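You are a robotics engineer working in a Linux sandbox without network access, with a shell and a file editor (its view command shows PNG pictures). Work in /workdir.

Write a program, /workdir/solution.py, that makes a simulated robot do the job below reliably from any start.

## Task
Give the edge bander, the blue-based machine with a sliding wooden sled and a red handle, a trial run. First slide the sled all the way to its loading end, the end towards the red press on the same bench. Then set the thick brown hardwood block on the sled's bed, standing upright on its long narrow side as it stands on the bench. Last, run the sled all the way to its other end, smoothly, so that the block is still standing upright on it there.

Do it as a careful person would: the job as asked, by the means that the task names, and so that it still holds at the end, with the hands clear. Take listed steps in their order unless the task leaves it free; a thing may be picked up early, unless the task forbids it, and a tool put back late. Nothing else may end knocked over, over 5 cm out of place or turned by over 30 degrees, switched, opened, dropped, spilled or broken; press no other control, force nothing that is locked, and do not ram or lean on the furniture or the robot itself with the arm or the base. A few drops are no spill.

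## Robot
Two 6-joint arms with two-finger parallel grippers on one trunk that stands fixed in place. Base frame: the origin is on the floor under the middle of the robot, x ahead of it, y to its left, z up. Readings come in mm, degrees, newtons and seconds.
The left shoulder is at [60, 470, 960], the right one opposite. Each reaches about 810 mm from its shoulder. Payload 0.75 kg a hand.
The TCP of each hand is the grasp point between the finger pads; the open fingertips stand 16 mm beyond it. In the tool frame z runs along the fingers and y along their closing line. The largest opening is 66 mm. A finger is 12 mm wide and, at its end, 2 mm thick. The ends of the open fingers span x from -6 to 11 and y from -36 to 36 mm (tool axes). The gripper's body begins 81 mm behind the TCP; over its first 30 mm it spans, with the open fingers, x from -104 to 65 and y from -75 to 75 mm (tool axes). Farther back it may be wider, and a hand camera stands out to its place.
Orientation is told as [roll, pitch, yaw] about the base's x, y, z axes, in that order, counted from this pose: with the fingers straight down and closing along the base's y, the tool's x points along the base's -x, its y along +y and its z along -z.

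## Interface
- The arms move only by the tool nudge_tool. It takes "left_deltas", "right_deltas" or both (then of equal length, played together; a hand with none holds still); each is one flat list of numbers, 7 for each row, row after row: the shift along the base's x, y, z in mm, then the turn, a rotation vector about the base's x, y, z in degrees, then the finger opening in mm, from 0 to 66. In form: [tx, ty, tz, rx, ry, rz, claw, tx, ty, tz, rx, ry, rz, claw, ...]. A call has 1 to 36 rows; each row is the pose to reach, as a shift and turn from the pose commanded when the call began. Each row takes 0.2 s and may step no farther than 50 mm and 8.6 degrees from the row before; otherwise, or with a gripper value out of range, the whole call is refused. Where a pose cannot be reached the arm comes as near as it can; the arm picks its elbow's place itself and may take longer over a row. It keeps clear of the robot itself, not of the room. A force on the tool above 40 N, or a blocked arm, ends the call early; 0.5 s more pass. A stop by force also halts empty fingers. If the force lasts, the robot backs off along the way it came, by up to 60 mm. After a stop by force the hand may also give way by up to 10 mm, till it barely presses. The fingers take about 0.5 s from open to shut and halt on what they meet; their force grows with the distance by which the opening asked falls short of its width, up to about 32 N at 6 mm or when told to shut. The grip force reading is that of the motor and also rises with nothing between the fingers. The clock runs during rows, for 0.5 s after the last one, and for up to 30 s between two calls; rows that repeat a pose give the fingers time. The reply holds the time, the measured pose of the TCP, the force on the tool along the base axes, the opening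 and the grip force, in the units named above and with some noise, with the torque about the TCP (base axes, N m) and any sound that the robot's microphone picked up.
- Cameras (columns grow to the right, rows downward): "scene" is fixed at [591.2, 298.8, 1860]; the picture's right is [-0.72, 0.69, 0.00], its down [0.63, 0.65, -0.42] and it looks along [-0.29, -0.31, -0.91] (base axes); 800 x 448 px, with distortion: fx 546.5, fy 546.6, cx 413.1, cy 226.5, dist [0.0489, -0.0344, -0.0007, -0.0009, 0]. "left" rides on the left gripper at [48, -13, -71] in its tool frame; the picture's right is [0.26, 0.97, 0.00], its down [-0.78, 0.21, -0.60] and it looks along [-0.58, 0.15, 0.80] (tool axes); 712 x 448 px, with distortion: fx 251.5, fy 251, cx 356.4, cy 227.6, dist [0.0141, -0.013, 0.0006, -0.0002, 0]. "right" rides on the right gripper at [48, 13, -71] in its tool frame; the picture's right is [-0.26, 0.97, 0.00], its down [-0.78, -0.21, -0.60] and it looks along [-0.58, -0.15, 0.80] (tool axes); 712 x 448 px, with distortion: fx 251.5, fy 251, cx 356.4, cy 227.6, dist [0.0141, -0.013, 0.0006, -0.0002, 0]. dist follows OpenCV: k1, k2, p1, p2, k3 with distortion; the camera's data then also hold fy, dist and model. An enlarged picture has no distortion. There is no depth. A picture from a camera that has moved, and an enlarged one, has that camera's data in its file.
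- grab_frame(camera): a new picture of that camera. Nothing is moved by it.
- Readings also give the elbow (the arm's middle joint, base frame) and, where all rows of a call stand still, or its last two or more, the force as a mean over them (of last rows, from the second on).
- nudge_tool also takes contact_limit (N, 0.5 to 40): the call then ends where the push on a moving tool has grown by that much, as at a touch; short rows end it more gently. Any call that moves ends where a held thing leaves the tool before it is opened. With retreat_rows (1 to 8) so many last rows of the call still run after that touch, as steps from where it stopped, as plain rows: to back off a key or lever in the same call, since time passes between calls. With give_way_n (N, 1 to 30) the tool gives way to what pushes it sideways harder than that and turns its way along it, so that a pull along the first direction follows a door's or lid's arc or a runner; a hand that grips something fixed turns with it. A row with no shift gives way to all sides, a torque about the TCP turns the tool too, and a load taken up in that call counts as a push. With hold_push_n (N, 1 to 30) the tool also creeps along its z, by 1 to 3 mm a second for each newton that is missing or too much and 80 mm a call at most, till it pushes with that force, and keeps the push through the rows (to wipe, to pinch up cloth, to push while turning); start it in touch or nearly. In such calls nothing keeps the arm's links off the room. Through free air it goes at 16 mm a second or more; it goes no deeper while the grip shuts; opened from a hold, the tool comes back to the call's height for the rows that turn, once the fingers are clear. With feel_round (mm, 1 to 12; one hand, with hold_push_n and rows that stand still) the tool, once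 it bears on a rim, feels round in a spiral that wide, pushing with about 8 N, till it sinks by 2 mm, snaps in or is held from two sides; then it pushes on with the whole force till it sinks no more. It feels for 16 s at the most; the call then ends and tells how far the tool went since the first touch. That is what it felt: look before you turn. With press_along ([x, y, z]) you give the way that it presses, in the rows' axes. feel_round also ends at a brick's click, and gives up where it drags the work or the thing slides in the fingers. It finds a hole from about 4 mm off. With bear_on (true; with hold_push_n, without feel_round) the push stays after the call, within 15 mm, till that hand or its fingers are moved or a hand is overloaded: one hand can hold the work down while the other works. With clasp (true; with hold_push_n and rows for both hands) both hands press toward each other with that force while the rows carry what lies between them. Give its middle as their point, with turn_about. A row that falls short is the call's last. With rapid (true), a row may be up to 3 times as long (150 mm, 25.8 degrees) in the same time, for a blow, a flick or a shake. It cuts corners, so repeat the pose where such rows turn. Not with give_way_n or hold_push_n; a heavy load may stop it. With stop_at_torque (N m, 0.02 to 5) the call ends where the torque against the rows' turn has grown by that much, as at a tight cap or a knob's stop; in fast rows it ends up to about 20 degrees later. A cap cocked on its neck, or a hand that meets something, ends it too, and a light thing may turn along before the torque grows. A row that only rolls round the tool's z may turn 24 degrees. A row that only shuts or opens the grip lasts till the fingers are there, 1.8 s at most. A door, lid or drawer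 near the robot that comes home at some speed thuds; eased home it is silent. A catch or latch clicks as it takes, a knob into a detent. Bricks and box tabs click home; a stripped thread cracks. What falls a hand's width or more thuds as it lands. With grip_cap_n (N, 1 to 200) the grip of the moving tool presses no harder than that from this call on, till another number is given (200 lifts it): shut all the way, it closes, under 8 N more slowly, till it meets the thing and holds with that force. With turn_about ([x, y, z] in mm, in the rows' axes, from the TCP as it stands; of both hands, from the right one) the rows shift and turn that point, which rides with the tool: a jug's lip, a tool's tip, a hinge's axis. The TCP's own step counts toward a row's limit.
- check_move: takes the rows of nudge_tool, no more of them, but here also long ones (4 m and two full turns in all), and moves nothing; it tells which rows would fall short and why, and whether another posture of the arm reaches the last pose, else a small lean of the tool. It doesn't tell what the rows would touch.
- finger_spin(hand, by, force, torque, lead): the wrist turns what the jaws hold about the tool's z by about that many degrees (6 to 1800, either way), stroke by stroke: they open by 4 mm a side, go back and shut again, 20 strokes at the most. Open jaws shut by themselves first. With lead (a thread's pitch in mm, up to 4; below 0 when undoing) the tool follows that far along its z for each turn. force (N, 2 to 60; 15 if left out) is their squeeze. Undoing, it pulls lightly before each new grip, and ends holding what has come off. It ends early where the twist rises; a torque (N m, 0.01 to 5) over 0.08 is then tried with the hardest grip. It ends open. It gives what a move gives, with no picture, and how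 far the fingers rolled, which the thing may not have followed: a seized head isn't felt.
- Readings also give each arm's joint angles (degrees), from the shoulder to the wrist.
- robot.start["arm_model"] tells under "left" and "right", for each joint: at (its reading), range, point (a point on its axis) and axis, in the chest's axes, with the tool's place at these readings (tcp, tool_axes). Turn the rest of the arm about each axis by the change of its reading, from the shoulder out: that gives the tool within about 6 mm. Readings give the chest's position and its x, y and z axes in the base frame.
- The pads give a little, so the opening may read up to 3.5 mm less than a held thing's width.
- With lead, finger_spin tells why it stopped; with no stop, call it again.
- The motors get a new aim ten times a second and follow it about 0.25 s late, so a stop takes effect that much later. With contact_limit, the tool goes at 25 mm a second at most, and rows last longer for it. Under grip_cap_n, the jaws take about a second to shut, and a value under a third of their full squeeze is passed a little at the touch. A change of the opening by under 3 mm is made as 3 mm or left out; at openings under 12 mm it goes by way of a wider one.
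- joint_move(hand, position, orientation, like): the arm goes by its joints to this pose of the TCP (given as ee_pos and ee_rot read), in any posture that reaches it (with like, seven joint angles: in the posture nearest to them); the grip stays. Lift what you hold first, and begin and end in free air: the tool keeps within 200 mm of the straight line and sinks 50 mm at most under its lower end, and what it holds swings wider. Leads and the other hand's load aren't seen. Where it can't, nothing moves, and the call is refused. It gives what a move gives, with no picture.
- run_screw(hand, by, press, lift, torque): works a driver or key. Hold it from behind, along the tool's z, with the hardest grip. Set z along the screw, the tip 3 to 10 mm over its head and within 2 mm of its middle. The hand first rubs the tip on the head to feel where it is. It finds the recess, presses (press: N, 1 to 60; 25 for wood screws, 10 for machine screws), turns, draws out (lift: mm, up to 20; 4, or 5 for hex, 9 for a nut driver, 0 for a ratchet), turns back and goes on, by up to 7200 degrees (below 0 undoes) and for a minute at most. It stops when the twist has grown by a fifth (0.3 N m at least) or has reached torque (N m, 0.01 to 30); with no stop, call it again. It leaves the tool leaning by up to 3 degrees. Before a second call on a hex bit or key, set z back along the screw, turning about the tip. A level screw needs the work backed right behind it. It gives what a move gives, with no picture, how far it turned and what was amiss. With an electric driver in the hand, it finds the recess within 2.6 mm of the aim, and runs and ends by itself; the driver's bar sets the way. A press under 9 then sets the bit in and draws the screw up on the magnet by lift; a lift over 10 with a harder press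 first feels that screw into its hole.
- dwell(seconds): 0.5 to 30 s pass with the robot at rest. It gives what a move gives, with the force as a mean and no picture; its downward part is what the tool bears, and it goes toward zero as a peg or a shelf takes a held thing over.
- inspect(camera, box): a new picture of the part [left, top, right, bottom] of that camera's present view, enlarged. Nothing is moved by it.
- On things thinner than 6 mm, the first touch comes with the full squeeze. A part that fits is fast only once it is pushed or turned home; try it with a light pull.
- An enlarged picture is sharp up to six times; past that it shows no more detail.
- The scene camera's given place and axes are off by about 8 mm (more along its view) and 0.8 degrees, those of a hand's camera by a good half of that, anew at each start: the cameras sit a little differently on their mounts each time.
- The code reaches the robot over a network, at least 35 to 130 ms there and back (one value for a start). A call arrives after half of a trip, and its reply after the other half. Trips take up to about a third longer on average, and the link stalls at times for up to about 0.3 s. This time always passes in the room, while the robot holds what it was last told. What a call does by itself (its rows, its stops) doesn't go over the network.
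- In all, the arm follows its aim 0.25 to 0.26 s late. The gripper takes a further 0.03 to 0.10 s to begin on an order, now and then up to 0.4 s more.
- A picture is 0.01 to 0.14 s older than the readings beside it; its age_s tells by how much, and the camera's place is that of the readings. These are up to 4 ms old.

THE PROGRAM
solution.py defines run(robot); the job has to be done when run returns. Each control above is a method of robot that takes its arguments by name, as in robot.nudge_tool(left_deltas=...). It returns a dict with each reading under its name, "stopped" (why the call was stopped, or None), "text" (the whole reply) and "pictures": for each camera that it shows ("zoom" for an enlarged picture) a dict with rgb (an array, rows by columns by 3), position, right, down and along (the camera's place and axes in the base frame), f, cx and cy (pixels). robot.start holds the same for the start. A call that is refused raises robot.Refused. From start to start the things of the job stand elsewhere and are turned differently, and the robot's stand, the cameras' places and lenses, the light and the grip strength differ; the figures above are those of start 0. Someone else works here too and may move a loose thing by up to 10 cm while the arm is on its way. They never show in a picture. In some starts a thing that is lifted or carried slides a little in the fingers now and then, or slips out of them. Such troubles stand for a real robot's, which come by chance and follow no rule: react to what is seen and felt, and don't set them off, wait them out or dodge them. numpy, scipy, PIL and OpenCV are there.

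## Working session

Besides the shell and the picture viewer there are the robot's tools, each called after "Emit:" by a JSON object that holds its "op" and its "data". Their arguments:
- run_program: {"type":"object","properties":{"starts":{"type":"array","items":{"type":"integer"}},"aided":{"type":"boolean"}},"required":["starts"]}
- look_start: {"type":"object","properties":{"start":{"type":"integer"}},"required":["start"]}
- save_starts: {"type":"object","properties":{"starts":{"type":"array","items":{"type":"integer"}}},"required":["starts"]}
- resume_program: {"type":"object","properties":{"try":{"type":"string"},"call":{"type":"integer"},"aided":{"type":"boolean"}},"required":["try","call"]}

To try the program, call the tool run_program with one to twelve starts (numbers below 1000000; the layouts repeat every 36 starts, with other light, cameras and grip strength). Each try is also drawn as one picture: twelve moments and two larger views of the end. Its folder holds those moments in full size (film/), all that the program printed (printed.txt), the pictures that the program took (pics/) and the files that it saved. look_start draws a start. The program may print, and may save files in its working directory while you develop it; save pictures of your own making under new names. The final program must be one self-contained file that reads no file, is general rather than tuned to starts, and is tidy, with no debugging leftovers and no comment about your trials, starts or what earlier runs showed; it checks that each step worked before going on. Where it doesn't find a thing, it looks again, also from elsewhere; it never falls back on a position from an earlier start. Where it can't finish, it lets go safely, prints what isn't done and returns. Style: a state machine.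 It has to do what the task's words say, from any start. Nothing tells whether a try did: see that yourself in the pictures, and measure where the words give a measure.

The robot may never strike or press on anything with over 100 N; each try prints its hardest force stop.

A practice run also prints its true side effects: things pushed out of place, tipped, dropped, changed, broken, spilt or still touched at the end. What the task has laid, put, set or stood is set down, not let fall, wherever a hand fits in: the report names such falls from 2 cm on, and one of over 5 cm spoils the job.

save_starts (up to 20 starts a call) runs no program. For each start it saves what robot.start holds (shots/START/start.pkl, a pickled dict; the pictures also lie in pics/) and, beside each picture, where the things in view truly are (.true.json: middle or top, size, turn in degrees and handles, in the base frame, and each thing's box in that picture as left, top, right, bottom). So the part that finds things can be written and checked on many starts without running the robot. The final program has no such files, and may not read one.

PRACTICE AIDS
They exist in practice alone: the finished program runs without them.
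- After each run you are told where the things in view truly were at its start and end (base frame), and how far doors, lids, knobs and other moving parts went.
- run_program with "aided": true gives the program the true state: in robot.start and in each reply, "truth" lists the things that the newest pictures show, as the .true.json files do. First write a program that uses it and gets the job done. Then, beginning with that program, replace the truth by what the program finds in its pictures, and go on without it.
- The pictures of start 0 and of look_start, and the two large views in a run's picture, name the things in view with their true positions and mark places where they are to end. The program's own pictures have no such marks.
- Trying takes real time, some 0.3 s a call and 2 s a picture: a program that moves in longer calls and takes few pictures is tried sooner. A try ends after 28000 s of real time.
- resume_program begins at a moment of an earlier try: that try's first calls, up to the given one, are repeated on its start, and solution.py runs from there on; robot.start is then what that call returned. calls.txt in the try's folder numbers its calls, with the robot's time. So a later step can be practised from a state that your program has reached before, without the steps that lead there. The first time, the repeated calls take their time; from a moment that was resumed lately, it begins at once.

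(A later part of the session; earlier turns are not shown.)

Emit:
{"op": "run_program", "data": {"starts": [1,8,11,19,23,26], "aided": true}}

```text
start 1: the program ran to its end; ended at 142 s after 69 calls; force stops 1, the hardest at 40 N; side effects: none; picture: runs/008_start1/film.png
truly, at the start (base frame, mm): bander sled middle [496.0, -126.0, 909.0], slid to 120.0 (shut 0.0, open 280.0); hardwood block middle [320.0, 386.0, 892.0], turned 96.0 degrees; bander sled bed top [524.0, -133.0, 910.0], turned -90.0 degrees; teak moulding piece middle [384.0, -620.0, 864.0], turned -90.0 degrees; plywood core middle [472.0, 330.0, 859.0], turned -90.0 degrees
truly, at the end (base frame, mm): bander sled middle [496.0, -286.0, 909.0], slid to 280.0 (shut 0.0, open 280.0); hardwood block middle [494.0, -279.0, 953.0], turned 90.0 degrees; bander sled bed top [524.0, -293.0, 910.0], turned -90.0 degrees; press heater switch middle [472.0, 505.0, 915.0], turned to -24.0 degrees (shut -24.0, open 24.0); plywood core middle [472.0, 330.0, 859.0], turned -90.0 degrees; teak moulding piece middle [384.0, -620.0, 864.0], turned -90.0 degrees; glue heat dial middle [622.0, -395.0, 950.0], turned to -0.0 degrees (shut 0.0, open 120.0); bander heater switch middle [622.0, -318.0, 955.0], turned to -24.0 degrees (shut -24.0, open 24.0); glue brush middle [354.0, 720.0, 858.0], turned -90.0 degrees
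truly, parts that move: bander sled slides from 0 (shut) to 280 (open) mm: 120 at the start, -0 to 280 on the way, 280 at the end; press heater switch turns from -24 (shut) to 24 (open) degrees: -24 at the start, -24 to -24 on the way, -24 at the end; press platen slides from 0 (shut) to 60 (open) mm: 0 at the start, 0 to 0 on the way, 0 at the end; press wheel turns from 0 (shut) to 1080 (open) degrees: 0 at the start, 0 to 0 on the way, 0 at the end; glue roller turns from 0 (shut) to 360 (open) degrees: -0 at the start, -0 to -0 on the way, -0 at the end; glue roller arm slides from 0 (shut) to 30 (open) mm: -0 at the start, -0 to -0 on the way, -0 at the end; bander heater switch turns from -24 (shut) to 24 (open) degrees: -24 at the start, -24 to -24 on the way, -24 at the end; glue heat dial turns from 0 (shut) to 120 (open) degrees: -0 at the start, -0 to -0 on the way, -0 at the end
0, 953.0] yaw 90.0 tilt 0 sled [392.0, -10.0, 916.0] s=0.0
   fit sled [see_sled] q=0.87 sh=0.61 p=[399.9 -27.9 909.4] yaw=0.0 tilt=0.0 d=[ 0.9 -1.7  0.3] eye=[ 1.1 -4.4  3.7]
   t=114.0 R n=9 p=[400.3 -47.9 913.1] lag=[-0.4  2.7  9.8] r=[ 1.4 -0.6  0.4] F=[1.8 2.3 5.6] w=41.9 g=0.0 q=[ 57  33  72 -18  65 -26]
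   t=116.3 R n=4 p=[401.6 -50.3 909.9] lag=[0.9 0.3 6.6] r=[ 1.  -0.6 -0.9] F=[-2.5 -4.8  3.8] w=10.9 g=33.1 q=[ 57  33  72 -19  65 -25]
== SLIDE_SLED t=116.3
   t=123.5 R n=33 p=[ 396.2 -315.4  909.5] lag=[-4.7  9.8  6.2] r=[ 2.4  0.3 -1.6] F=[-0.8 12.5  6.8] w=10.9 g=32.7 q=[ 30   0 123 -14  41 -49]
   t=124.8 R n=4 p=[ 396.  -317.9  909.2] lag=[-4.9 10.3  5.9] r=[ 2.4  0.5 -1.6] F=[-2.7 12.5  5.4] w=10.9 g=33.3 q=[ 29   0 123 -13  41 -50]
   t=126.2 R n=4 p=[ 396.1 -321.1  909.4] lag=[-4.8 10.1  6.1] r=[ 2.3  0.5 -1.6] F=[-2.9 12.4  5.4] w=10.9 g=33.3 q=[ 28  -1 123 -13  41 -51]
   t=127.6 R n=4 p=[ 395.9 -323.8  909.4] lag=[-5.  10.4  6.1] r=[ 2.4  0.5 -1.6] F=[-2.7 13.4  5.8] w=10.9 g=33.2 q=[ 28  -1 124 -13  41 -51]
   t=129.0 R n=4 p=[ 395.9 -323.9  909.3] lag=[-5.  13.3  6. ] r=[ 2.6  0.4 -1.3] F=[ 1.1 17.3  2.9] w=10.9 g=32.4 q=[ 28  -1 124 -13  41 -52]
   t=130.4 R n=4 p=[ 396.  -323.8  909.2] lag=[-4.9 16.4  5.9] r=[ 2.8  0.3 -1. ] F=[ 3.7 19.8  2.4] w=10.9 g=32.3 q=[ 28  -1 124 -12  40 -52]
== RELEASE_HANDLE t=130.4
   t=132.1 R n=4 p=[ 400.6 -337.   909.2] lag=[-0.3  3.2  5.9] r=[ 1.1  0.1 -0. ] F=[ 5.3  1.7 -2. ] w=41.9 g=0.0 q=[ 26  -1 124 -13  40 -55]
   t=134.9 R n=11 p=[ 363.9 -336.5 1011.3] lag=[ 1.2  1.  -0.4] r=[0.3 0.9 0.2] F=[ 1.7 -0.4 -8.8] w=41.9 g=0.0 q=[ 30 -14 117 -11  62 -56]
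   pic 15right TRUE block [494.0, -279.0, 953.0] yaw 90.0 tilt 0 sled [392.0, -290.0, 916.0] s=280.0
   fit sled [see_sled] q=0.96 sh=0.72 p=[ 392.4 -298.7  909.4] yaw=0.0 tilt=0.0 d=[-7.7  2.7 -0. ] eye=[-1.4 -5.1  3.7]
== CHECK_RESULT t=134.9
   t=138.5 R n=13 p=[ 383.  -379.3 1078.8] lag=[2.9 2.  0.2] r=[ 0.4  0.4 -0.5] F=[ 4.3  2.5 -6.8] w=66.0 g=0.0 q=[  2 -21 114  27  65 -53]
   pic 16right TRUE block [494.0, -279.0, 953.0] yaw 90.0 tilt 0 sled [392.0, -290.0, 916.0] s=280.0
   fit sled [see_load] q=0.96 sh=0.74 p=[ 392.4 -298.7  909.4] yaw=0.0 tilt=0.0 d=[0. 0. 0.] eye=[-4.3 -4.   0.6]
   fit block [see_load] q=0.92 sh=1.00 p=[ 496.9 -285.8  944.6] yaw=90.2 tilt=0.6 d=[-1.  -0.4  1.9] eye=[0. 0. 0.]
   t=142.2 R n=13 p=[ 271.6 -427.1 1137.1] lag=[1.5 2.8 7. ] r=[-1.1 -0.6 -0.2] F=[-4.9 -2.7 -9.7] w=66.0 g=0.1 q=[ 12 -25 100  -1 105  12]
Done.

start 8: the program ran to its end; ended at 136 s after 70 calls; force stops 0; side effects: none; picture: runs/008_start8/film.png
truly, at the start (base frame, mm): bander sled middle [496.0, -177.0, 909.0], slid to 120.0 (shut 0.0, open 280.0); hardwood block middle [479.0, 227.0, 892.0], turned 69.0 degrees; bander sled bed top [524.0, -183.0, 910.0], turned -90.0 degrees; glue roller middle [600.0, -212.0, 936.0], turned to -0.0 degrees (shut 0.0, open 360.0); glue roller arm middle [622.0, -212.0, 967.0], slid to -0.0 (shut 0.0, open 30.0); bander heater switch middle [622.0, -368.0, 955.0], turned to -24.0 degrees (shut -24.0, open 24.0); glue heat dial middle [622.0, -445.0, 950.0], turned to -0.0 degrees (shut 0.0, open 120.0)
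truly, at the end (base frame, mm): bander sled middle [496.0, -337.0, 909.0], slid to 280.0 (shut 0.0, open 280.0); hardwood block middle [496.0, -322.0, 953.0], turned -83.0 degrees; bander sled bed top [524.0, -343.0, 910.0], turned -90.0 degrees; press heater switch middle [472.0, 455.0, 915.0], turned to -24.0 degrees (shut -24.0, open 24.0); teak moulding piece middle [384.0, -670.0, 864.0], turned -90.0 degrees; glue heat dial middle [622.0, -445.0, 950.0], turned to -0.0 degrees (shut 0.0, open 120.0); bander heater switch middle [622.0, -368.0, 955.0], turned to -24.0 degrees (shut -24.0, open 24.0); press wheel middle [620.0, 670.0, 1115.0], turned to 0.0 degrees (shut 0.0, open 1080.0); glue roller middle [600.0, -212.0, 936.0], turned to -0.0 degrees (shut 0.0, open 360.0); press platen middle [604.0, 670.0, 970.0], slid to 0.0 (shut 0.0, open 60.0); glue roller arm middle [622.0, -212.0, 967.0], slid to -0.0 (shut 0.0, open 30.0)
truly, parts that move: bander sled slides from 0 (shut) to 280 (open) mm: 120 at the start, -0 to 280 on the way, 280 at the end; glue roller turns from 0 (shut) to 360 (open) degrees: -0 at the start, -0 to -0 on the way, -0 at the end; glue roller arm slides from 0 (shut) to 30 (open) mm: -0 at the start, -0 to -0 on the way, -0 at the end; bander heater switch turns from -24 (shut) to 24 (open) degrees: -24 at the start, -24 to -24 on the way, -24 at the end; glue heat dial turns from 0 (shut) to 120 (open) degrees: -0 at the start, -0 to -0 on the way, -0 at the end; press platen slides from 0 (shut) to 60 (open) mm: 0 at the start, 0 to 0 on the way, 0 at the end; press heater switch turns from -24 (shut) to 24 (open) degrees: -24 at the start, -24 to -24 on the way, -24 at the end; press wheel turns from 0 (shut) to 1080 (open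) degrees: 0 at the start, 0 to 0 on the way, 0 at the end
.9] yaw=0.4 tilt=0.0 d=[ 0.1 -0.7 -0. ] eye=[-0.4  1.4 -1.1]
   t=106.5 R n=9 p=[389.5 -77.7 920. ] lag=[-1.6  0.2  2.6] r=[0.5 0.9 0.5] F=[1.6 3.9 5.8] w=41.9 g=0.1 q=[ 56  26  82 -19  61 -26]
   t=108.0 R n=4 p=[390.3 -78.  918.9] lag=[-0.8 -0.1  1.5] r=[0.1 0.8 1.5] F=[0.7 2.2 6.6] w=11.5 g=26.5 q=[ 56  26  82 -19  61 -27]
== SLIDE_SLED t=108.0
   t=115.2 R n=33 p=[ 391.6 -348.1  919.6] lag=[-1.4  5.2  2.2] r=[0.5 1.1 2.1] F=[ 6.5 10.3  7. ] w=11.2 g=26.8 q=[ 24  -5 126 -12  40 -60]
   t=116.5 R n=4 p=[ 391.5 -350.1  919.6] lag=[-1.6  6.2  2.2] r=[0.5 1.1 2.1] F=[ 7.5 10.4  7.1] w=11.2 g=26.8 q=[ 24  -5 127 -12  40 -60]
   t=117.9 R n=4 p=[ 391.5 -354.5  919.6] lag=[-1.6  4.8  2.2] r=[0.4 1.2 2.1] F=[6.  9.9 7.3] w=11.2 g=27.1 q=[ 23  -5 127 -11  40 -61]
   t=119.3 R n=4 p=[ 391.8 -356.6  919.8] lag=[-1.3  5.7  2.4] r=[0.5 1.2 2.1] F=[ 6.5 10.4  7.1] w=11.2 g=26.9 q=[ 23  -6 127 -11  40 -62]
   t=120.6 R n=4 p=[ 391.7 -360.   919.4] lag=[-1.4  5.3  2. ] r=[0.6 1.2 2.1] F=[ 5.3 10.6  7.1] w=11.2 g=27.6 q=[ 22  -6 127 -10  40 -63]
   t=122.0 R n=4 p=[ 391.7 -360.1  919.4] lag=[-1.5  8.2  2. ] r=[0.8 1.1 2.2] F=[ 7.6 13.5  7.5] w=11.2 g=27.0 q=[ 22  -6 128 -10  40 -63]
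   t=123.3 R n=4 p=[ 391.6 -360.3  919.4] lag=[-1.6 11.   2. ] r=[1.1 1.  2.4] F=[ 9.3 15.6  3.3] w=11.2 g=27.2 q=[ 22  -6 128 -10  39 -64]
== RELEASE_HANDLE t=123.3
   t=125.7 R n=4 p=[ 392.  -360.   919.5] lag=[-1.2 11.3  2.1] r=[1.  0.7 2.6] F=[3.5 1.  2.1] w=42.2 g=0.1 q=[ 22  -6 128 -10  39 -64]
   t=128.5 R n=11 p=[ 349.4 -372.8 1018.4] lag=[-2.2 -2.4 -6.2] r=[-0.2  2.5  0.1] F=[ 1.6 -0.2 -9.4] w=42.2 g=0.1 q=[ 24 -20 121  -9  63 -63]
   pic 14right TRUE block [496.0, -322.0, 953.0] yaw -83.0 tilt 0 sled [392.0, -340.0, 916.0] s=280.0
   fit sled [see_sled] q=0.95 sh=0.75 p=[ 390.3 -338.9  917.3] yaw=0.4 tilt=0.0 d=[-0.4  0.3  1.4] eye=[ 0.3  1.6 -0.8]
== CHECK_RESULT t=128.5
   t=132.0 R n=13 p=[ 378.4 -417.6 1087.9] lag=[-2.8 -1.6 -0.2] r=[0.7 0.6 0.5] F=[-10.7   2.1  -8.8] w=65.9 g=0.0 q=[ -8 -21 112  30  71 -62]
   pic 15right TRUE block [496.0, -322.0, 953.0] yaw -83.0 tilt 0 sled [392.0, -340.0, 916.0] s=280.0
   fit sled [see_load] q=0.97 sh=0.78 p=[ 390.3 -338.9  917.3] yaw=0.4 tilt=0.0 d=[0. 0. 0.] eye=[1.3 1.4 0.6]
   fit block [see_load] q=0.94 sh=0.97 p=[ 496.1 -318.5  952.9] yaw=97.9 tilt=0.4 d=[-0.9 -0.5  1.6] eye=[0. 0. 0.]
   t=135.8 R n=13 p=[ 270.1 -430.5 1130.2] lag=[ 0.1 -0.5  0.1] r=[0.5 0.3 0.1] F=[ -4.1  -0.3 -10.3] w=65.9 g=0.1 q=[ 10 -26 101   0 104  10]
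Done.

start 11: the program ran to its end; ended at 157 s after 85 calls; force stops 1, the hardest at 40 N; side effects: none; picture: runs/008_start11/film.png
truly, at the start (base frame, mm): bander sled middle [546.0, -127.0, 909.0], slid to 120.0 (shut 0.0, open 280.0); hardwood block middle [495.0, 227.0, 892.0], turned 24.0 degrees; bander sled bed top [574.0, -133.0, 910.0], turned -90.0 degrees; glue roller middle [650.0, -162.0, 936.0], turned to -0.0 degrees (shut 0.0, open 360.0); glue roller arm middle [672.0, -162.0, 967.0], slid to -0.0 (shut 0.0, open 30.0); bander heater switch middle [672.0, -318.0, 955.0], turned to -24.0 degrees (shut -24.0, open 24.0); glue heat dial middle [672.0, -395.0, 950.0], turned to -0.0 degrees (shut 0.0, open 120.0)
truly, at the end (base frame, mm): bander sled middle [546.0, -287.0, 909.0], slid to 280.0 (shut 0.0, open 280.0); hardwood block middle [547.0, -268.0, 953.0], turned -81.0 degrees; bander sled bed top [574.0, -293.0, 910.0], turned -90.0 degrees; press heater switch middle [522.0, 505.0, 915.0], turned to -24.0 degrees (shut -24.0, open 24.0); teak moulding piece middle [434.0, -620.0, 864.0], turned -90.0 degrees; glue brush middle [404.0, 720.0, 858.0], turned -90.0 degrees; glue heat dial middle [672.0, -395.0, 950.0], turned to -0.0 degrees (shut 0.0, open 120.0); bander heater switch middle [672.0, -318.0, 955.0], turned to -24.0 degrees (shut -24.0, open 24.0)
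truly, parts that move: bander sled slides from 0 (shut) to 280 (open) mm: 120 at the start, -0 to 280 on the way, 280 at the end; glue roller turns from 0 (shut) to 360 (open) degrees: -0 at the start, -0 to -0 on the way, -0 at the end; glue roller arm slides from 0 (shut) to 30 (open) mm: -0 at the start, -0 to -0 on the way, -0 at the end; bander heater switch turns from -24 (shut) to 24 (open) degrees: -24 at the start, -24 to -24 on the way, -24 at the end; glue heat dial turns from 0 (shut) to 120 (open) degrees: -0 at the start, -0 to -0 on the way, -0 at the end; press heater switch turns from -24 (shut) to 24 (open) degrees: -24 at the start, -24 to -24 on the way, -24 at the end
81.0 tilt 0 sled [442.0, -10.0, 916.0] s=0.2
   fit sled [see_sled] q=0.90 sh=0.63 p=[444.6 -13.7 914.2] yaw=-0.1 tilt=0.0 d=[ 0.2 -0.3 -0.1] eye=[2.2 1.  0.4]
   t=129.5 R n=9 p=[443.7 -34.3 916.7] lag=[0.8 4.6 0.8] r=[ 0.1 -0.8  0.1] F=[-3.7 -4.   2.7] w=42.1 g=0.1 q=[ 54  41  58 -17  70 -32]
   t=131.1 R n=4 p=[445.9 -35.  916.6] lag=[3.  3.9 0.7] r=[-0.2 -1.   0.9] F=[-6.1 -9.5  0.9] w=11.2 g=33.4 q=[ 54  41  58 -17  70 -33]
== SLIDE_SLED t=131.1
   t=138.2 R n=33 p=[ 444.1 -303.7  916.4] lag=[ 1.5 10.8  0.5] r=[-0.1 -0.5  1.6] F=[ 9.6 11.9  4.4] w=11.2 g=33.3 q=[ 28   7 112 -12  44 -56]
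   t=139.6 R n=4 p=[ 444.  -306.6  916.3] lag=[ 1.4 10.9  0.4] r=[-0.1 -0.5  1.6] F=[10.8 11.9  5.1] w=11.2 g=33.0 q=[ 27   7 113 -12  44 -57]
   t=140.9 R n=4 p=[ 444.2 -310.   916.5] lag=[ 1.6 10.5  0.6] r=[ 0.  -0.4  1.6] F=[ 6.4 10.7  4.9] w=11.2 g=32.9 q=[ 27   6 113 -12  44 -57]
   t=142.2 R n=4 p=[ 444.1 -312.4  916.5] lag=[ 1.5 11.1  0.6] r=[ 0.  -0.4  1.6] F=[ 7.9 11.6  5.8] w=11.2 g=33.3 q=[ 26   6 113 -12  43 -58]
   t=143.6 R n=4 p=[ 444.  -313.1  916.5] lag=[ 1.4 13.4  0.6] r=[ 0.1 -0.5  1.7] F=[12.2 13.8  3.9] w=11.2 g=32.6 q=[ 26   6 113 -12  43 -58]
   t=144.9 R n=4 p=[ 443.9 -313.1  916.4] lag=[ 1.3 16.4  0.5] r=[ 0.5 -0.6  1.9] F=[13.1 16.9  3.4] w=11.2 g=33.0 q=[ 26   6 114 -11  43 -59]
== RELEASE_HANDLE t=144.9
   t=147.3 R n=4 p=[ 443.8 -312.7  916.5] lag=[ 1.2 16.8  0.6] r=[ 0.7 -0.5  2. ] F=[-2.4 -1.2  0.2] w=42.1 g=0.1 q=[ 26   6 114 -11  43 -59]
   t=150.1 R n=11 p=[ 406.9 -326.5 1014.1] lag=[  2.1   2.9 -10.4] r=[-0.6  0.9 -0.3] F=[ 0.6 -0.8 -9.5] w=42.1 g=0.0 q=[ 27  -6 108 -10  62 -59]
   pic 17right TRUE block [547.0, -268.0, 953.0] yaw -81.0 tilt 0 sled [442.0, -290.0, 916.0] s=280.0
   fit sled [see_sled] q=0.96 sh=0.70 p=[ 443.3 -293.4  914.7] yaw=-0.1 tilt=0.0 d=[-1.1 -1.6  0.5] eye=[ 1.9 -0.3  0. ]
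== CHECK_RESULT t=150.1
   t=153.4 R n=12 p=[ 429.3 -374.7 1081.9] lag=[ 5.8  5.4 -7. ] r=[-0.8  1.1 -0.5] F=[ 2.2  0.8 -6.4] w=65.9 g=0.1 q=[  3 -12 105  25  65 -51]
   pic 18right TRUE block [547.0, -268.0, 953.0] yaw -81.0 tilt 0 sled [442.0, -290.0, 916.0] s=280.0
   fit sled [see_load] q=0.97 sh=0.72 p=[ 443.3 -293.4  914.7] yaw=-0.1 tilt=0.0 d=[0. 0. 0.] eye=[ 1.6 -1.5 -0.4]
   fit block [see_load] q=0.93 sh=1.00 p=[ 550.7 -269.7  950.2] yaw=99.4 tilt=0.4 d=[-0.9 -0.4  1.5] eye=[0. 0. 0.]
   t=157.0 R n=13 p=[ 276.  -425.7 1128.8] lag=[ 6.1  4.4 -1.2] r=[-1.3  1.1  0.1] F=[ 0.6 -0.6 -8.2] w=65.9 g=0.0 q=[ 12 -24 100  -1 105  12]
Done.

start 19: the program ran to its end; ended at 48 s after 23 calls; force stops 0; side effects: bander sled was not taken as far as it goes; picture: runs/008_start19/film.png
truly, at the start (base frame, mm): bander sled middle [546.0, -177.0, 909.0], slid to 120.0 (shut 0.0, open 280.0); hardwood block middle [456.0, 380.0, 892.0], turned -75.0 degrees; bander sled bed top [574.0, -183.0, 910.0], turned -90.0 degrees; teak moulding piece middle [434.0, -670.0, 864.0], turned -90.0 degrees; plywood core middle [584.0, 280.0, 859.0], turned -90.0 degrees
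truly, at the end (base frame, mm): bander sled middle [546.0, -57.0, 909.0], slid to 0.0 (shut 0.0, open 280.0); hardwood block middle [456.0, 380.0, 892.0], turned -75.0 degrees; bander sled bed top [574.0, -63.0, 910.0], turned -90.0 degrees; press heater switch middle [522.0, 455.0, 915.0], turned to -24.0 degrees (shut -24.0, open 24.0); teak moulding piece middle [434.0, -670.0, 864.0], turned -90.0 degrees; glue brush middle [404.0, 670.0, 858.0], turned -90.0 degrees; glue heat dial middle [672.0, -445.0, 950.0], turned to -0.0 degrees (shut 0.0, open 120.0); bander heater switch middle [672.0, -368.0, 955.0], turned to -24.0 degrees (shut -24.0, open 24.0); plywood core middle [584.0, 280.0, 859.0], turned -90.0 degrees
truly, parts that move: bander sled slides from 0 (shut) to 280 (open) mm: 120 at the start, -0 to 120.5 on the way, 0 at the end; press heater switch turns from -24 (shut) to 24 (open) degrees: -24 at the start, -24 to -24 on the way, -24 at the end; press platen slides from 0 (shut) to 60 (open) mm: 0 at the start, 0 to 0 on the way, 0 at the end; press wheel turns from 0 (shut) to 1080 (open) degrees: 0 at the start, 0 to 0 on the way, 0 at the end; glue heat dial turns from 0 (shut) to 120 (open) degrees: -0 at the start, -0 to -0 on the way, -0 at the end; bander heater switch turns from -24 (shut) to 24 (open) degrees: -24 at the start, -24 to -24 on the way, -24 at the end; glue roller turns from 0 (shut) to 360 (open) degrees: -0 at the start, -0 to -0 on the way, -0 at the end; glue roller arm slides from 0 (shut) to 30 (open) mm: -0 at the start, -0 to -0 on the way, -0 at the end
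] lag=[-1.4 -3.4  3.3] r=[-0.7 -0.6  1.9] F=[-11.4 -17.4   1.9] w=11.6 g=32.8 q=[ 52  33  70 -18  66 -34]
   t=26.1 R n=4 p=[440.6 -70.9 921.7] lag=[-1.4 -3.1  3.3] r=[-0.7 -0.6  1.9] F=[-14.1 -18.8   2. ] w=11.6 g=33.4 q=[ 52  34  69 -18  66 -34]
   t=27.5 R n=4 p=[440.7 -68.4 921.8] lag=[-1.3 -3.6  3.4] r=[-0.8 -0.6  1.9] F=[-13.1 -17.9   3.9] w=11.6 g=32.6 q=[ 52  34  68 -18  66 -34]
   t=28.9 R n=4 p=[440.9 -68.3 921.7] lag=[-1.2 -6.5  3.3] r=[-1.1 -0.4  1.7] F=[-17.1 -24.    3.6] w=11.6 g=32.9 q=[ 52  35  68 -18  67 -34]
   t=30.3 R n=4 p=[441.2 -68.2 921.6] lag=[-0.9 -9.4  3.2] r=[-1.6 -0.1  1.4] F=[-20.2 -29.5   3. ] w=11.6 g=33.0 q=[ 52  35  67 -18  68 -34]
== RELEASE_HANDLE t=30.3
   t=31.9 R n=4 p=[440.6 -62.9 917.6] lag=[-1.5 -4.1 -0.8] r=[-0.3 -0.1  0.4] F=[ -9.6 -12.6  -0.7] w=41.6 g=0.1 q=[ 53  36  67 -17  67 -32]
   t=34.6 R n=11 p=[ 405.5  -57.4 1003.9] lag=[  1.6   0.2 -22.9] r=[-2.1  0.8  0.1] F=[ 1.5  0.8 -7.9] w=41.6 g=0.0 q=[ 56  31  57 -17  84 -33]
   pic 04right TRUE block [456.0, 380.0, 892.0] yaw -75.0 tilt 0 sled [442.0, -60.0, 916.0] s=0.0
   fit sled [see_sled] q=0.91 sh=0.76 p=[439.2 -49.3 918.7] yaw=-0.2 tilt=0.0 d=[-1.9 -1.  -0.4] eye=[ 0.3  5.  -1.2]
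== WATCH_BED t=34.6
   t=37.9 R n=12 p=[ 427.8 -128.5 1074.7] lag=[  2.5   3.  -13.8] r=[-1.8  0.7 -0.1] F=[11.9 11.   4. ] w=65.5 g=0.1 q=[42  7 84  4 57 -8]
   pic 05scene TRUE block [456.0, 380.0, 892.0] yaw -75.0 tilt 0 sled [442.0, -60.0, 916.0] s=0.0
   fit sled [watch_bed] q=0.95 sh=1.00 p=[439.2 -49.3 918.7] yaw=-0.2 tilt=0.0 d=[0. 0. 0.] eye=[ 0.  -0.1  0. ]
== FIND_BLOCK t=37.9
   pic 06scene TRUE block [456.0, 380.0, 892.0] yaw -75.0 tilt 0 sled [442.0, -60.0, 916.0] s=0.0
   fit block [find_block] q=0.82 sh=1.00 p=[453.4 393.6 893.7] yaw=105.1 tilt=0.0 d=[-3.   1.  -1.5] eye=[0. 0. 0.]
   fit block [find_block] q=0.82 sh=1.00 p=[453.6 393.2 894.1] yaw=105.1 tilt=0.0 d=[-2.7  6.6 -1.1] eye=[0. 0. 0.]
   fit block [find_block] q=0.82 sh=1.00 p=[453.2 394.3 892.6] yaw=105.0 tilt=0.0 d=[  2.5 -10.4  -2.6] eye=[0. 0. 0.]
== APPROACH_BLOCK t=37.9
   plan None
== GIVE_UP t=37.9
   t=43.9 L n=11 p=[ 272.2  430.5 1130.3] lag=[2.3 0.4 0.3] r=[-0.8  1.   0.1] F=[ 2.3 -2.5 -8.1] w=65.9 g=0.1 q=[ 10 -25 101   1 105  10]
   t=47.7 R n=16 p=[ 274.6 -428.1 1131.6] lag=[4.7 1.8 1.6] r=[-1.   0.3 -0.1] F=[9.  3.3 5.9] w=65.5 g=0.1 q=[ 12 -25 100  -1 105  12]
Not done: the block does not stand on the sled's bed; the sled has not been run to its other end with the block standing on it.

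start 23: the program ran to its end; ended at 126 s after 65 calls; force stops 1, the hardest at 40 N; side effects: none; picture: runs/008_start23/film.png
truly, at the start (base frame, mm): bander sled middle [546.0, -127.0, 909.0], slid to 120.0 (shut 0.0, open 280.0); hardwood block middle [526.0, 327.0, 892.0], turned 170.0 degrees; bander sled bed top [574.0, -133.0, 910.0], turned -90.0 degrees; glue roller middle [650.0, -162.0, 936.0], turned to -0.0 degrees (shut 0.0, open 360.0); glue roller arm middle [672.0, -162.0, 967.0], slid to -0.0 (shut 0.0, open 30.0); bander heater switch middle [672.0, -318.0, 955.0], turned to -24.0 degrees (shut -24.0, open 24.0); glue heat dial middle [672.0, -395.0, 950.0], turned to -0.0 degrees (shut 0.0, open 120.0)
truly, at the end (base frame, mm): bander sled middle [546.0, -287.0, 909.0], slid to 280.0 (shut 0.0, open 280.0); hardwood block middle [546.0, -272.0, 953.0], turned 97.0 degrees; press heater switch middle [522.0, 505.0, 915.0], turned to -24.0 degrees (shut -24.0, open 24.0); teak moulding piece middle [434.0, -620.0, 864.0], turned -90.0 degrees; glue heat dial middle [672.0, -395.0, 950.0], turned to -0.0 degrees (shut 0.0, open 120.0)
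truly, parts that move: bander sled slides from 0 (shut) to 280 (open) mm: 120 at the start, -0 to 280 on the way, 280 at the end; glue roller turns from 0 (shut) to 360 (open) degrees: -0 at the start, -0 to -0 on the way, -0 at the end; glue roller arm slides from 0 (shut) to 30 (open) mm: -0 at the start, -0 to -0 on the way, -0 at the end; bander heater switch turns from -24 (shut) to 24 (open) degrees: -24 at the start, -24 to -24 on the way, -24 at the end; glue heat dial turns from 0 (shut) to 120 (open) degrees: -0 at the start, -0 to -0 on the way, -0 at the end; press heater switch turns from -24 (shut) to 24 (open) degrees: -24 at the start, -24 to -24 on the way, -24 at the end; press platen slides from 0 (shut) to 60 (open) mm: 0 at the start, 0 to 0 on the way, 0 at the end; press wheel turns from 0 (shut) to 1080 (open) degrees: 0 at the start, 0 to 0 on the way, 0 at the end
.6 -0.9  0.8] F=[ -6.9 -11.2   1.5] w=12.1 g=33.1 q=[ 54  41  56 -18  71 -33]
== SLIDE_SLED t=98.7
   t=105.9 R n=33 p=[ 443.7 -300.   917.9] lag=[1.8 8.5 9.6] r=[ 0.5 -0.4  2.3] F=[11.9 13.3  5.3] w=11.6 g=33.0 q=[ 28   7 112 -13  44 -56]
   t=107.4 R n=4 p=[ 443.6 -302.9  918.2] lag=[1.7 8.6 9.9] r=[ 0.5 -0.5  2.3] F=[11.8 11.   5.1] w=11.6 g=33.3 q=[ 28   7 112 -13  44 -57]
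   t=108.8 R n=4 p=[ 443.6 -305.8  918.2] lag=[1.7 8.7 9.9] r=[ 0.5 -0.4  2.3] F=[13.8 12.5  6.3] w=11.6 g=33.0 q=[ 27   6 112 -13  44 -57]
   t=110.2 R n=4 p=[ 443.5 -308.9  918.2] lag=[1.6 8.6 9.9] r=[ 0.5 -0.5  2.2] F=[14.7 13.1  5.5] w=11.6 g=33.2 q=[ 27   6 113 -13  44 -58]
   t=111.6 R n=4 p=[ 443.7 -311.7  918. ] lag=[1.8 8.8 9.7] r=[ 0.6 -0.6  2.3] F=[15.4 12.5  6.3] w=11.6 g=33.0 q=[ 27   6 113 -13  43 -58]
   t=113.0 R n=4 p=[ 443.6 -311.9  917.9] lag=[ 1.7 11.6  9.6] r=[ 0.9 -0.6  2.3] F=[15.5 15.   4.5] w=11.6 g=32.8 q=[ 26   6 113 -12  43 -59]
   t=114.4 R n=4 p=[ 443.5 -312.   917.9] lag=[ 1.6 14.5  9.6] r=[ 1.1 -0.6  2.5] F=[16.2 18.4  3.4] w=11.6 g=32.4 q=[ 26   6 114 -12  43 -59]
== RELEASE_HANDLE t=114.4
   !! None | ["right hand out of reach, approached as far as the arm can: row 1 (row 1: the arm can't take that pose from this posture; short by 0.0 mm and 4.0 degrees)", "right joints allow a turn about the tool's z of: [230.0, -110.0]"]
   t=116.3 R n=4 p=[ 443.7 -311.7  918. ] lag=[ 1.8 14.8  9.7] r=[ 0.7 -0.8  2.9] F=[3.8 2.1 2.5] w=42.3 g=0.1 q=[ 26   6 114 -12  43 -59]
   t=119.1 R n=11 p=[ 404.8 -323.8 1013.7] lag=[ 1.1  0.4 -3. ] r=[0.1 0.6 2.8] F=[ 1.2 -0.2 -8.7] w=42.3 g=0.1 q=[ 28  -7 109 -10  62 -62]
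   pic 14right TRUE block [546.0, -272.0, 953.0] yaw 97.0 tilt 0 sled [442.0, -290.0, 916.0] s=280.0
   fit sled [see_sled] q=0.96 sh=0.69 p=[ 443.2 -291.8  915.5] yaw=-0.1 tilt=0.0 d=[ 0.7 -1.8 -0.5] eye=[ 2.9  0.6 -2. ]
== CHECK_RESULT t=119.1
   t=122.7 R n=13 p=[ 431.4 -377.9 1085. ] lag=[ 2.8  2.3 -1.8] r=[-0.6 -0.9  1.1] F=[  0.6   1.5 -10.6] w=66.0 g=0.1 q=[  2 -12 105  27  64 -55]
   pic 15right TRUE block [546.0, -272.0, 953.0] yaw 97.0 tilt 0 sled [442.0, -290.0, 916.0] s=280.0
   fit sled [see_load] q=0.96 sh=0.66 p=[ 443.2 -291.8  915.5] yaw=-0.1 tilt=0.0 d=[0. 0. 0.] eye=[ 3.1 -0.6 -1.8]
   fit block [see_load] q=0.93 sh=1.00 p=[ 550.3 -271.9  950.3] yaw=97.7 tilt=0.4 d=[-1.2 -0.2  1.5] eye=[0. 0. 0.]
   t=126.5 R n=13 p=[ 274.5 -427.6 1135.8] lag=[4.7 2.3 5.7] r=[-2.  -0.3  2.7] F=[ 1.7 -1.4 -8.5] w=66.0 g=0.1 q=[ 13 -25 100  -2 105  10]
Done.

start 26: the program ran to its end; ended at 171 s after 87 calls; force stops 8, the hardest at 53 N; side effects: bander sled was not taken as far as it goes; picture: runs/008_start26/film.png
truly, at the start (base frame, mm): bander sled middle [546.0, -177.0, 909.0], slid to 120.0 (shut 0.0, open 280.0); hardwood block middle [507.0, 290.0, 892.0], turned -61.0 degrees; bander sled bed top [574.0, -183.0, 910.0], turned -90.0 degrees; teak moulding piece middle [434.0, -670.0, 864.0], turned -90.0 degrees
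truly, at the end (base frame, mm): bander sled middle [546.0, -57.0, 909.0], slid to 0.0 (shut 0.0, open 280.0); hardwood block middle [507.0, 290.0, 892.0], turned -61.0 degrees; bander sled bed top [574.0, -63.0, 910.0], turned -90.0 degrees; press heater switch middle [522.0, 455.0, 915.0], turned to -24.0 degrees (shut -24.0, open 24.0); teak moulding piece middle [434.0, -670.0, 864.0], turned -90.0 degrees; glue brush middle [404.0, 670.0, 858.0], turned -90.0 degrees; glue heat dial middle [672.0, -445.0, 950.0], turned to -0.0 degrees (shut 0.0, open 120.0); bander heater switch middle [672.0, -368.0, 955.0], turned to -24.0 degrees (shut -24.0, open 24.0)
truly, parts that move: bander sled slides from 0 (shut) to 280 (open) mm: 120 at the start, -0 to 120 on the way, 0 at the end; press heater switch turns from -24 (shut) to 24 (open) degrees: -24 at the start, -24 to -24 on the way, -24 at the end; glue heat dial turns from 0 (shut) to 120 (open) degrees: -0 at the start, -0 to -0 on the way, -0 at the end; bander heater switch turns from -24 (shut) to 24 (open) degrees: -24 at the start, -24 to -24 on the way, -24 at the end; glue roller turns from 0 (shut) to 360 (open) degrees: -0 at the start, -0 to -0 on the way, -0 at the end; glue roller arm slides from 0 (shut) to 30 (open) mm: -0 at the start, -0 to -0 on the way, -0 at the end; press platen slides from 0 (shut) to 60 (open) mm: 0 at the start, 0 to 0 on the way, 0 at the end; press wheel turns from 0 (shut) to 1080 (open) degrees: 0 at the start, 0 to 0 on the way, 0 at the end
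3.4] r=[-0.   1.8  0.4] F=[  0.   -1.1 -10.1] w=66.0 g=0.2 q=[   1    7  110   65   52 -102]
== FIND_BLOCK t=148.2
   pic 27scene TRUE block [507.0, 290.0, 892.0] yaw -61.0 tilt 0 sled [442.0, -60.0, 916.0] s=0.0
   fit block [find_block] q=0.95 sh=1.00 p=[506.3 294.2 888.8] yaw=118.3 tilt=0.0 d=[ 2.7  0.3 -3.7] eye=[0. 0. 0.]
   fit block [find_block] q=0.96 sh=1.00 p=[506.3 294.2 888.8] yaw=118.3 tilt=0.0 d=[ 2.9  0.4 -3.7] eye=[0. 0. 0.]
   fit block [find_block] q=0.20 sh=1.00 p=[802.2 261.9 891.6] yaw=100.4 tilt=0.0 d=[-13.6  -3.   -0.9] eye=[0. 0. 0.]
== APPROACH_BLOCK t=148.2
   plan a=118 lean 55 tgt [106.   20.   36.5] via 1
   t=153.9 L n=11 p=[ 481.5  343.5 1055.8] lag=[1.3 0.9 2. ] r=[-0.3 -0.1  0. ] F=[-17.8   4.4  -8.4] w=66.0 g=0.0 q=[ 11   9  81  12  81 -51]
   pic 28left TRUE block [507.0, 290.0, 892.0] yaw -61.0 tilt 0 sled [442.0, -60.0, 916.0] s=0.0
   fit block [see_block] q=0.98 sh=0.83 p=[506.4 287.6 890.7] yaw=114.7 tilt=0.0 d=[ 0.1 -6.6  1.9] eye=[-1.2 -1.7  0. ]
   t=157.3 L n=12 p=[487.9 326.  976.7] lag=[ 1.6 -1.6  7.4] r=[ 0.1 -0.4  0.1] F=[ 3.2 -0.8  7. ] w=66.0 g=0.0 q=[   0    8  112   64   54 -103]
   pic 29left TRUE block [507.0, 290.0, 892.0] yaw -61.0 tilt 0 sled [442.0, -60.0, 916.0] s=0.0
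   fit block [see_block] q=0.97 sh=0.63 p=[507.3 286.5 891.2] yaw=115.7 tilt=0.0 d=[ 0.9 -1.1  0.5] eye=[-0.   1.5 -0. ]
   !! stopped in row 9 (left hand): the force on the tool passed its limit at 46 N (the readings are from after the stop); the commanded pose is now the measured one | ["left joints allow a turn about the tool's z of: [50.0, -290.0]", 'stopped in row 9 (left hand): the force on the tool passed its limit at 46 N (the readings are from after the stop); the commanded pose is now the measured one']
   t=160.0 L n=12 p=[498.2 318.  948.9] lag=[-1.  16.3 46.7] r=[ 1.  -3.2 -0.2] F=[-9.6  0.8 -0.2] w=66.0 g=0.0 q=[   1   12  115   74   49 -117] FAILED
   t=162.6 L n=10 p=[ 500.4  318.3 1005.7] lag=[  2.2   0.3 -13.2] r=[0.  1.9 0.5] F=[-0.3 -0.7 -9.8] w=66.0 g=0.0 q=[   1    7  109   65   53 -101]
== GIVE_UP t=162.6
   t=166.8 L n=18 p=[ 275.6  428.2 1129.7] lag=[ 5.7 -1.8 -0.2] r=[ 0.8  1.4 -0.4] F=[ 1.3 -0.1 -9.6] w=66.0 g=0.1 q=[ 12 -24 100  -1 105  11]
   t=170.7 R n=16 p=[ 276.9 -426.8 1125.3] lag=[ 7.   3.2 -4.6] r=[-0.9  1.5  0.3] F=[10.4  3.6  5.9] w=66.0 g=0.1 q=[ 12 -24 101  -1 104  11]
Not done: the block does not stand on the sled's bed; the sled has not been run to its other end with the block standing on it.
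```

```bash
cd /workdir; ls; ls runs; wc -l src/*.py dev/*.py; cat src/p1_head.py
```

```text
build.sh
dev
pics
runs
shots
solution.py
src
start0
002_start1
004_start12
005_start12
006_start26
007_start10
008_start1
008_start11
008_start19
008_start23
008_start26
008_start8
   127 src/p1_head.py
   362 src/p2_vision.py
   178 src/p3_arm.py
   108 src/p4_plan.py
   355 src/p5_job.py
    46 dev/base.py
    34 dev/cal1.py
    40 dev/cal2.py
    27 dev/cal3.py
    10 dev/cal4.py
    12 dev/cal5.py
    21 dev/cal6.py
    11 dev/cal7.py
    27 dev/cal8.py
    15 dev/dbg1.py
    10 dev/dbg2.py
     8 dev/dbg3.py
    64 dev/debug.py
    37 dev/dv.py
    35 dev/dv2.py
    29 dev/e1.py
    36 dev/e2.py
    75 dev/e3.py
    21 dev/feat.py
    21 dev/kin.py
     8 dev/t_kin.py
     6 dev/t_mach.py
    16 dev/t_plan.py
    14 dev/t_scene.py
     9 dev/table.py
    11 dev/tile.py
   235 dev/vis.py
  2008 total
"""Trial run of the edge bander: sled to the loading end, block onto its bed, sled to the far end.

The right hand works the sled and watches the loading; the left hand carries the block.
Things are located by fitting their outlines to the pictures. Units: mm, degrees, newtons.
"""
from collections import Counter, namedtuple
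from copy import copy
from enum import Enum, auto
from itertools import product

import cv2
import numpy as np
from scipy.spatial.transform import Rotation

ACROSS, ALONG, UP = np.eye(3)

# The sled's frame: origin in the middle of the handle's bar, x into the machine, y towards the
# sled's end stop, z up. The machine's frame is that of the sled at its loading end.
# Boxes are given by their lowest and highest corners.
TRAVEL = 280.0
BED_Z, BENCH_Z = -6.0, -66.0
HANDLE_RADIUS, HANDLE_LEG, HANDLE_BEND = 6.8, 60.0, 13.0
SLED_BOXES = np.array([[[43, -129.5, -14], [208, 129.5, BED_Z]],
                       [[43, -129.5, BED_Z], [61, 121.5, 12]],
                       [[43, 121.5, BED_Z], [168, 129.5, 8]]])
HANDLE_BOX = np.array([[-7, -67, -7], [43, 67, 7]])
FOOT_BOXES = np.array([[[8, -470, BENCH_Z], [410, 190, -54]],
                       [[18, -450, -54], [238, 170, -16]]])
TOWER_BOXES = np.array([[[225, -450, BENCH_Z], [400, -25, 130]],
                        [[176, -250, BED_Z], [240, -120, 62]],
                        [[222, -40, BENCH_Z], [420, 160, 25]]])
FREE_BED = np.array([[61, -129.5], [176, 121.5]])

# The press's frame: origin on the bench, at the near corner of its dark control box.
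PRESS_CONTROL = np.array([[0, 0, 0], [120, 90, 149]])
PRESS_FOOT = np.array([[-20, 48, 0], [260, 500, 20]])
PRESS_BOXES = np.array([PRESS_CONTROL, PRESS_FOOT, [[-18, 50, 45], [0, 80, 85]],
                        [[15, 120, 0], [225, 460, 165]], [[60, 100, 0], [180, 500, 340]]])

BLOCK = np.array([160.0, 40.0, 85.0])
BLOCK_BOX = np.array([-BLOCK / 2, BLOCK / 2])
BLOCK_CORNERS = np.array([[x, y, z] for x in (-1, 1) for y in (-1, 1) for z in (-1, 1)]) * BLOCK / 2

OPEN = 66.0
FINGER_EDGE = np.array([[17.2, 50.9, -23.6], [9.5, 33.0, 16.0], [-0.8, 33.0, 16.0], [-14.8, 36.7, -23.5]])


# ---------------------------------------------------------------- geometry

def unit(vector):
    vector = np.asarray(vector, float)
    return vector / np.maximum(np.linalg.norm(vector, axis=-1, keepdims=True), 1e-9)


def turn(vector):
    return Rotation.from_rotvec(vector, degrees=True).as_matrix()


def turn_vector(matrix):
    return Rotation.from_matrix(matrix).as_rotvec(degrees=True)


def azimuth(vector):
    return np.degrees(np.arctan2(vector[1], vector[0]))


def heading(degrees):
    return turn(UP * degrees)[:, 0]


class Pose:
    """A place p and axes R (as columns)."""

    def __init__(self, p, R=None):
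        self.p = np.array(p, float)
        self.R = np.eye(3) if R is None else np.array(R, float)

    def __mul__(self, other):
        return Pose(self.out(other.p), self.R @ other.R)

    def out(self, local):
        return np.asarray(local, float) @ self.R.T + self.p

    def into(self, world):
        return (np.asarray(world, float) - self.p) @ self.R

    def inverse(self):
        return Pose(-self.p @ self.R, self.R.T)

    def shifted(self, by):
        return Pose(self.p + by, self.R)

    def toward(self, other, part):
        return Pose(self.p + part * (other.p - self.p), turn(part * turn_vector(other.R @ self.R.T)) @ self.R)

    def apart(self, other):
        """Distance and angle to another pose."""
        return np.linalg.norm(other.p - self.p), np.linalg.norm(turn_vector(other.R @ self.R.T))


def standing(point, yaw):
    return Pose(point, turn(UP * yaw))


def tilt_of(pose):
    return np.degrees(np.arccos(np.clip(pose.R[2, 2], -1, 1)))


def ray_entry(eye, points, box):
    """Where the rays from the eye through the points enter the box: 1 is at the point, inf a miss."""
    direction = points - eye
    direction[np.abs(direction) < 1e-9] = 1e-9
    t = (np.asarray(box, float)[:, None] - eye) / direction
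    near, far = t.min(0).max(1), t.max(0).min(1)
    return np.where((near < far) & (far > 0), near, np.inf)


def box_distance(points, box):
    """Signed distance of points from a box."""
    beyond = np.maximum(box[0] - points, points - box[1])
    return np.linalg.norm(np.maximum(beyond, 0), axis=-1) + np.minimum(beyond.max(-1), 0)


def grid(*axes):
    return np.stack(np.meshgrid(*axes, indexing="ij"), -1).reshape(-1, len(axes)).astype(float)
```

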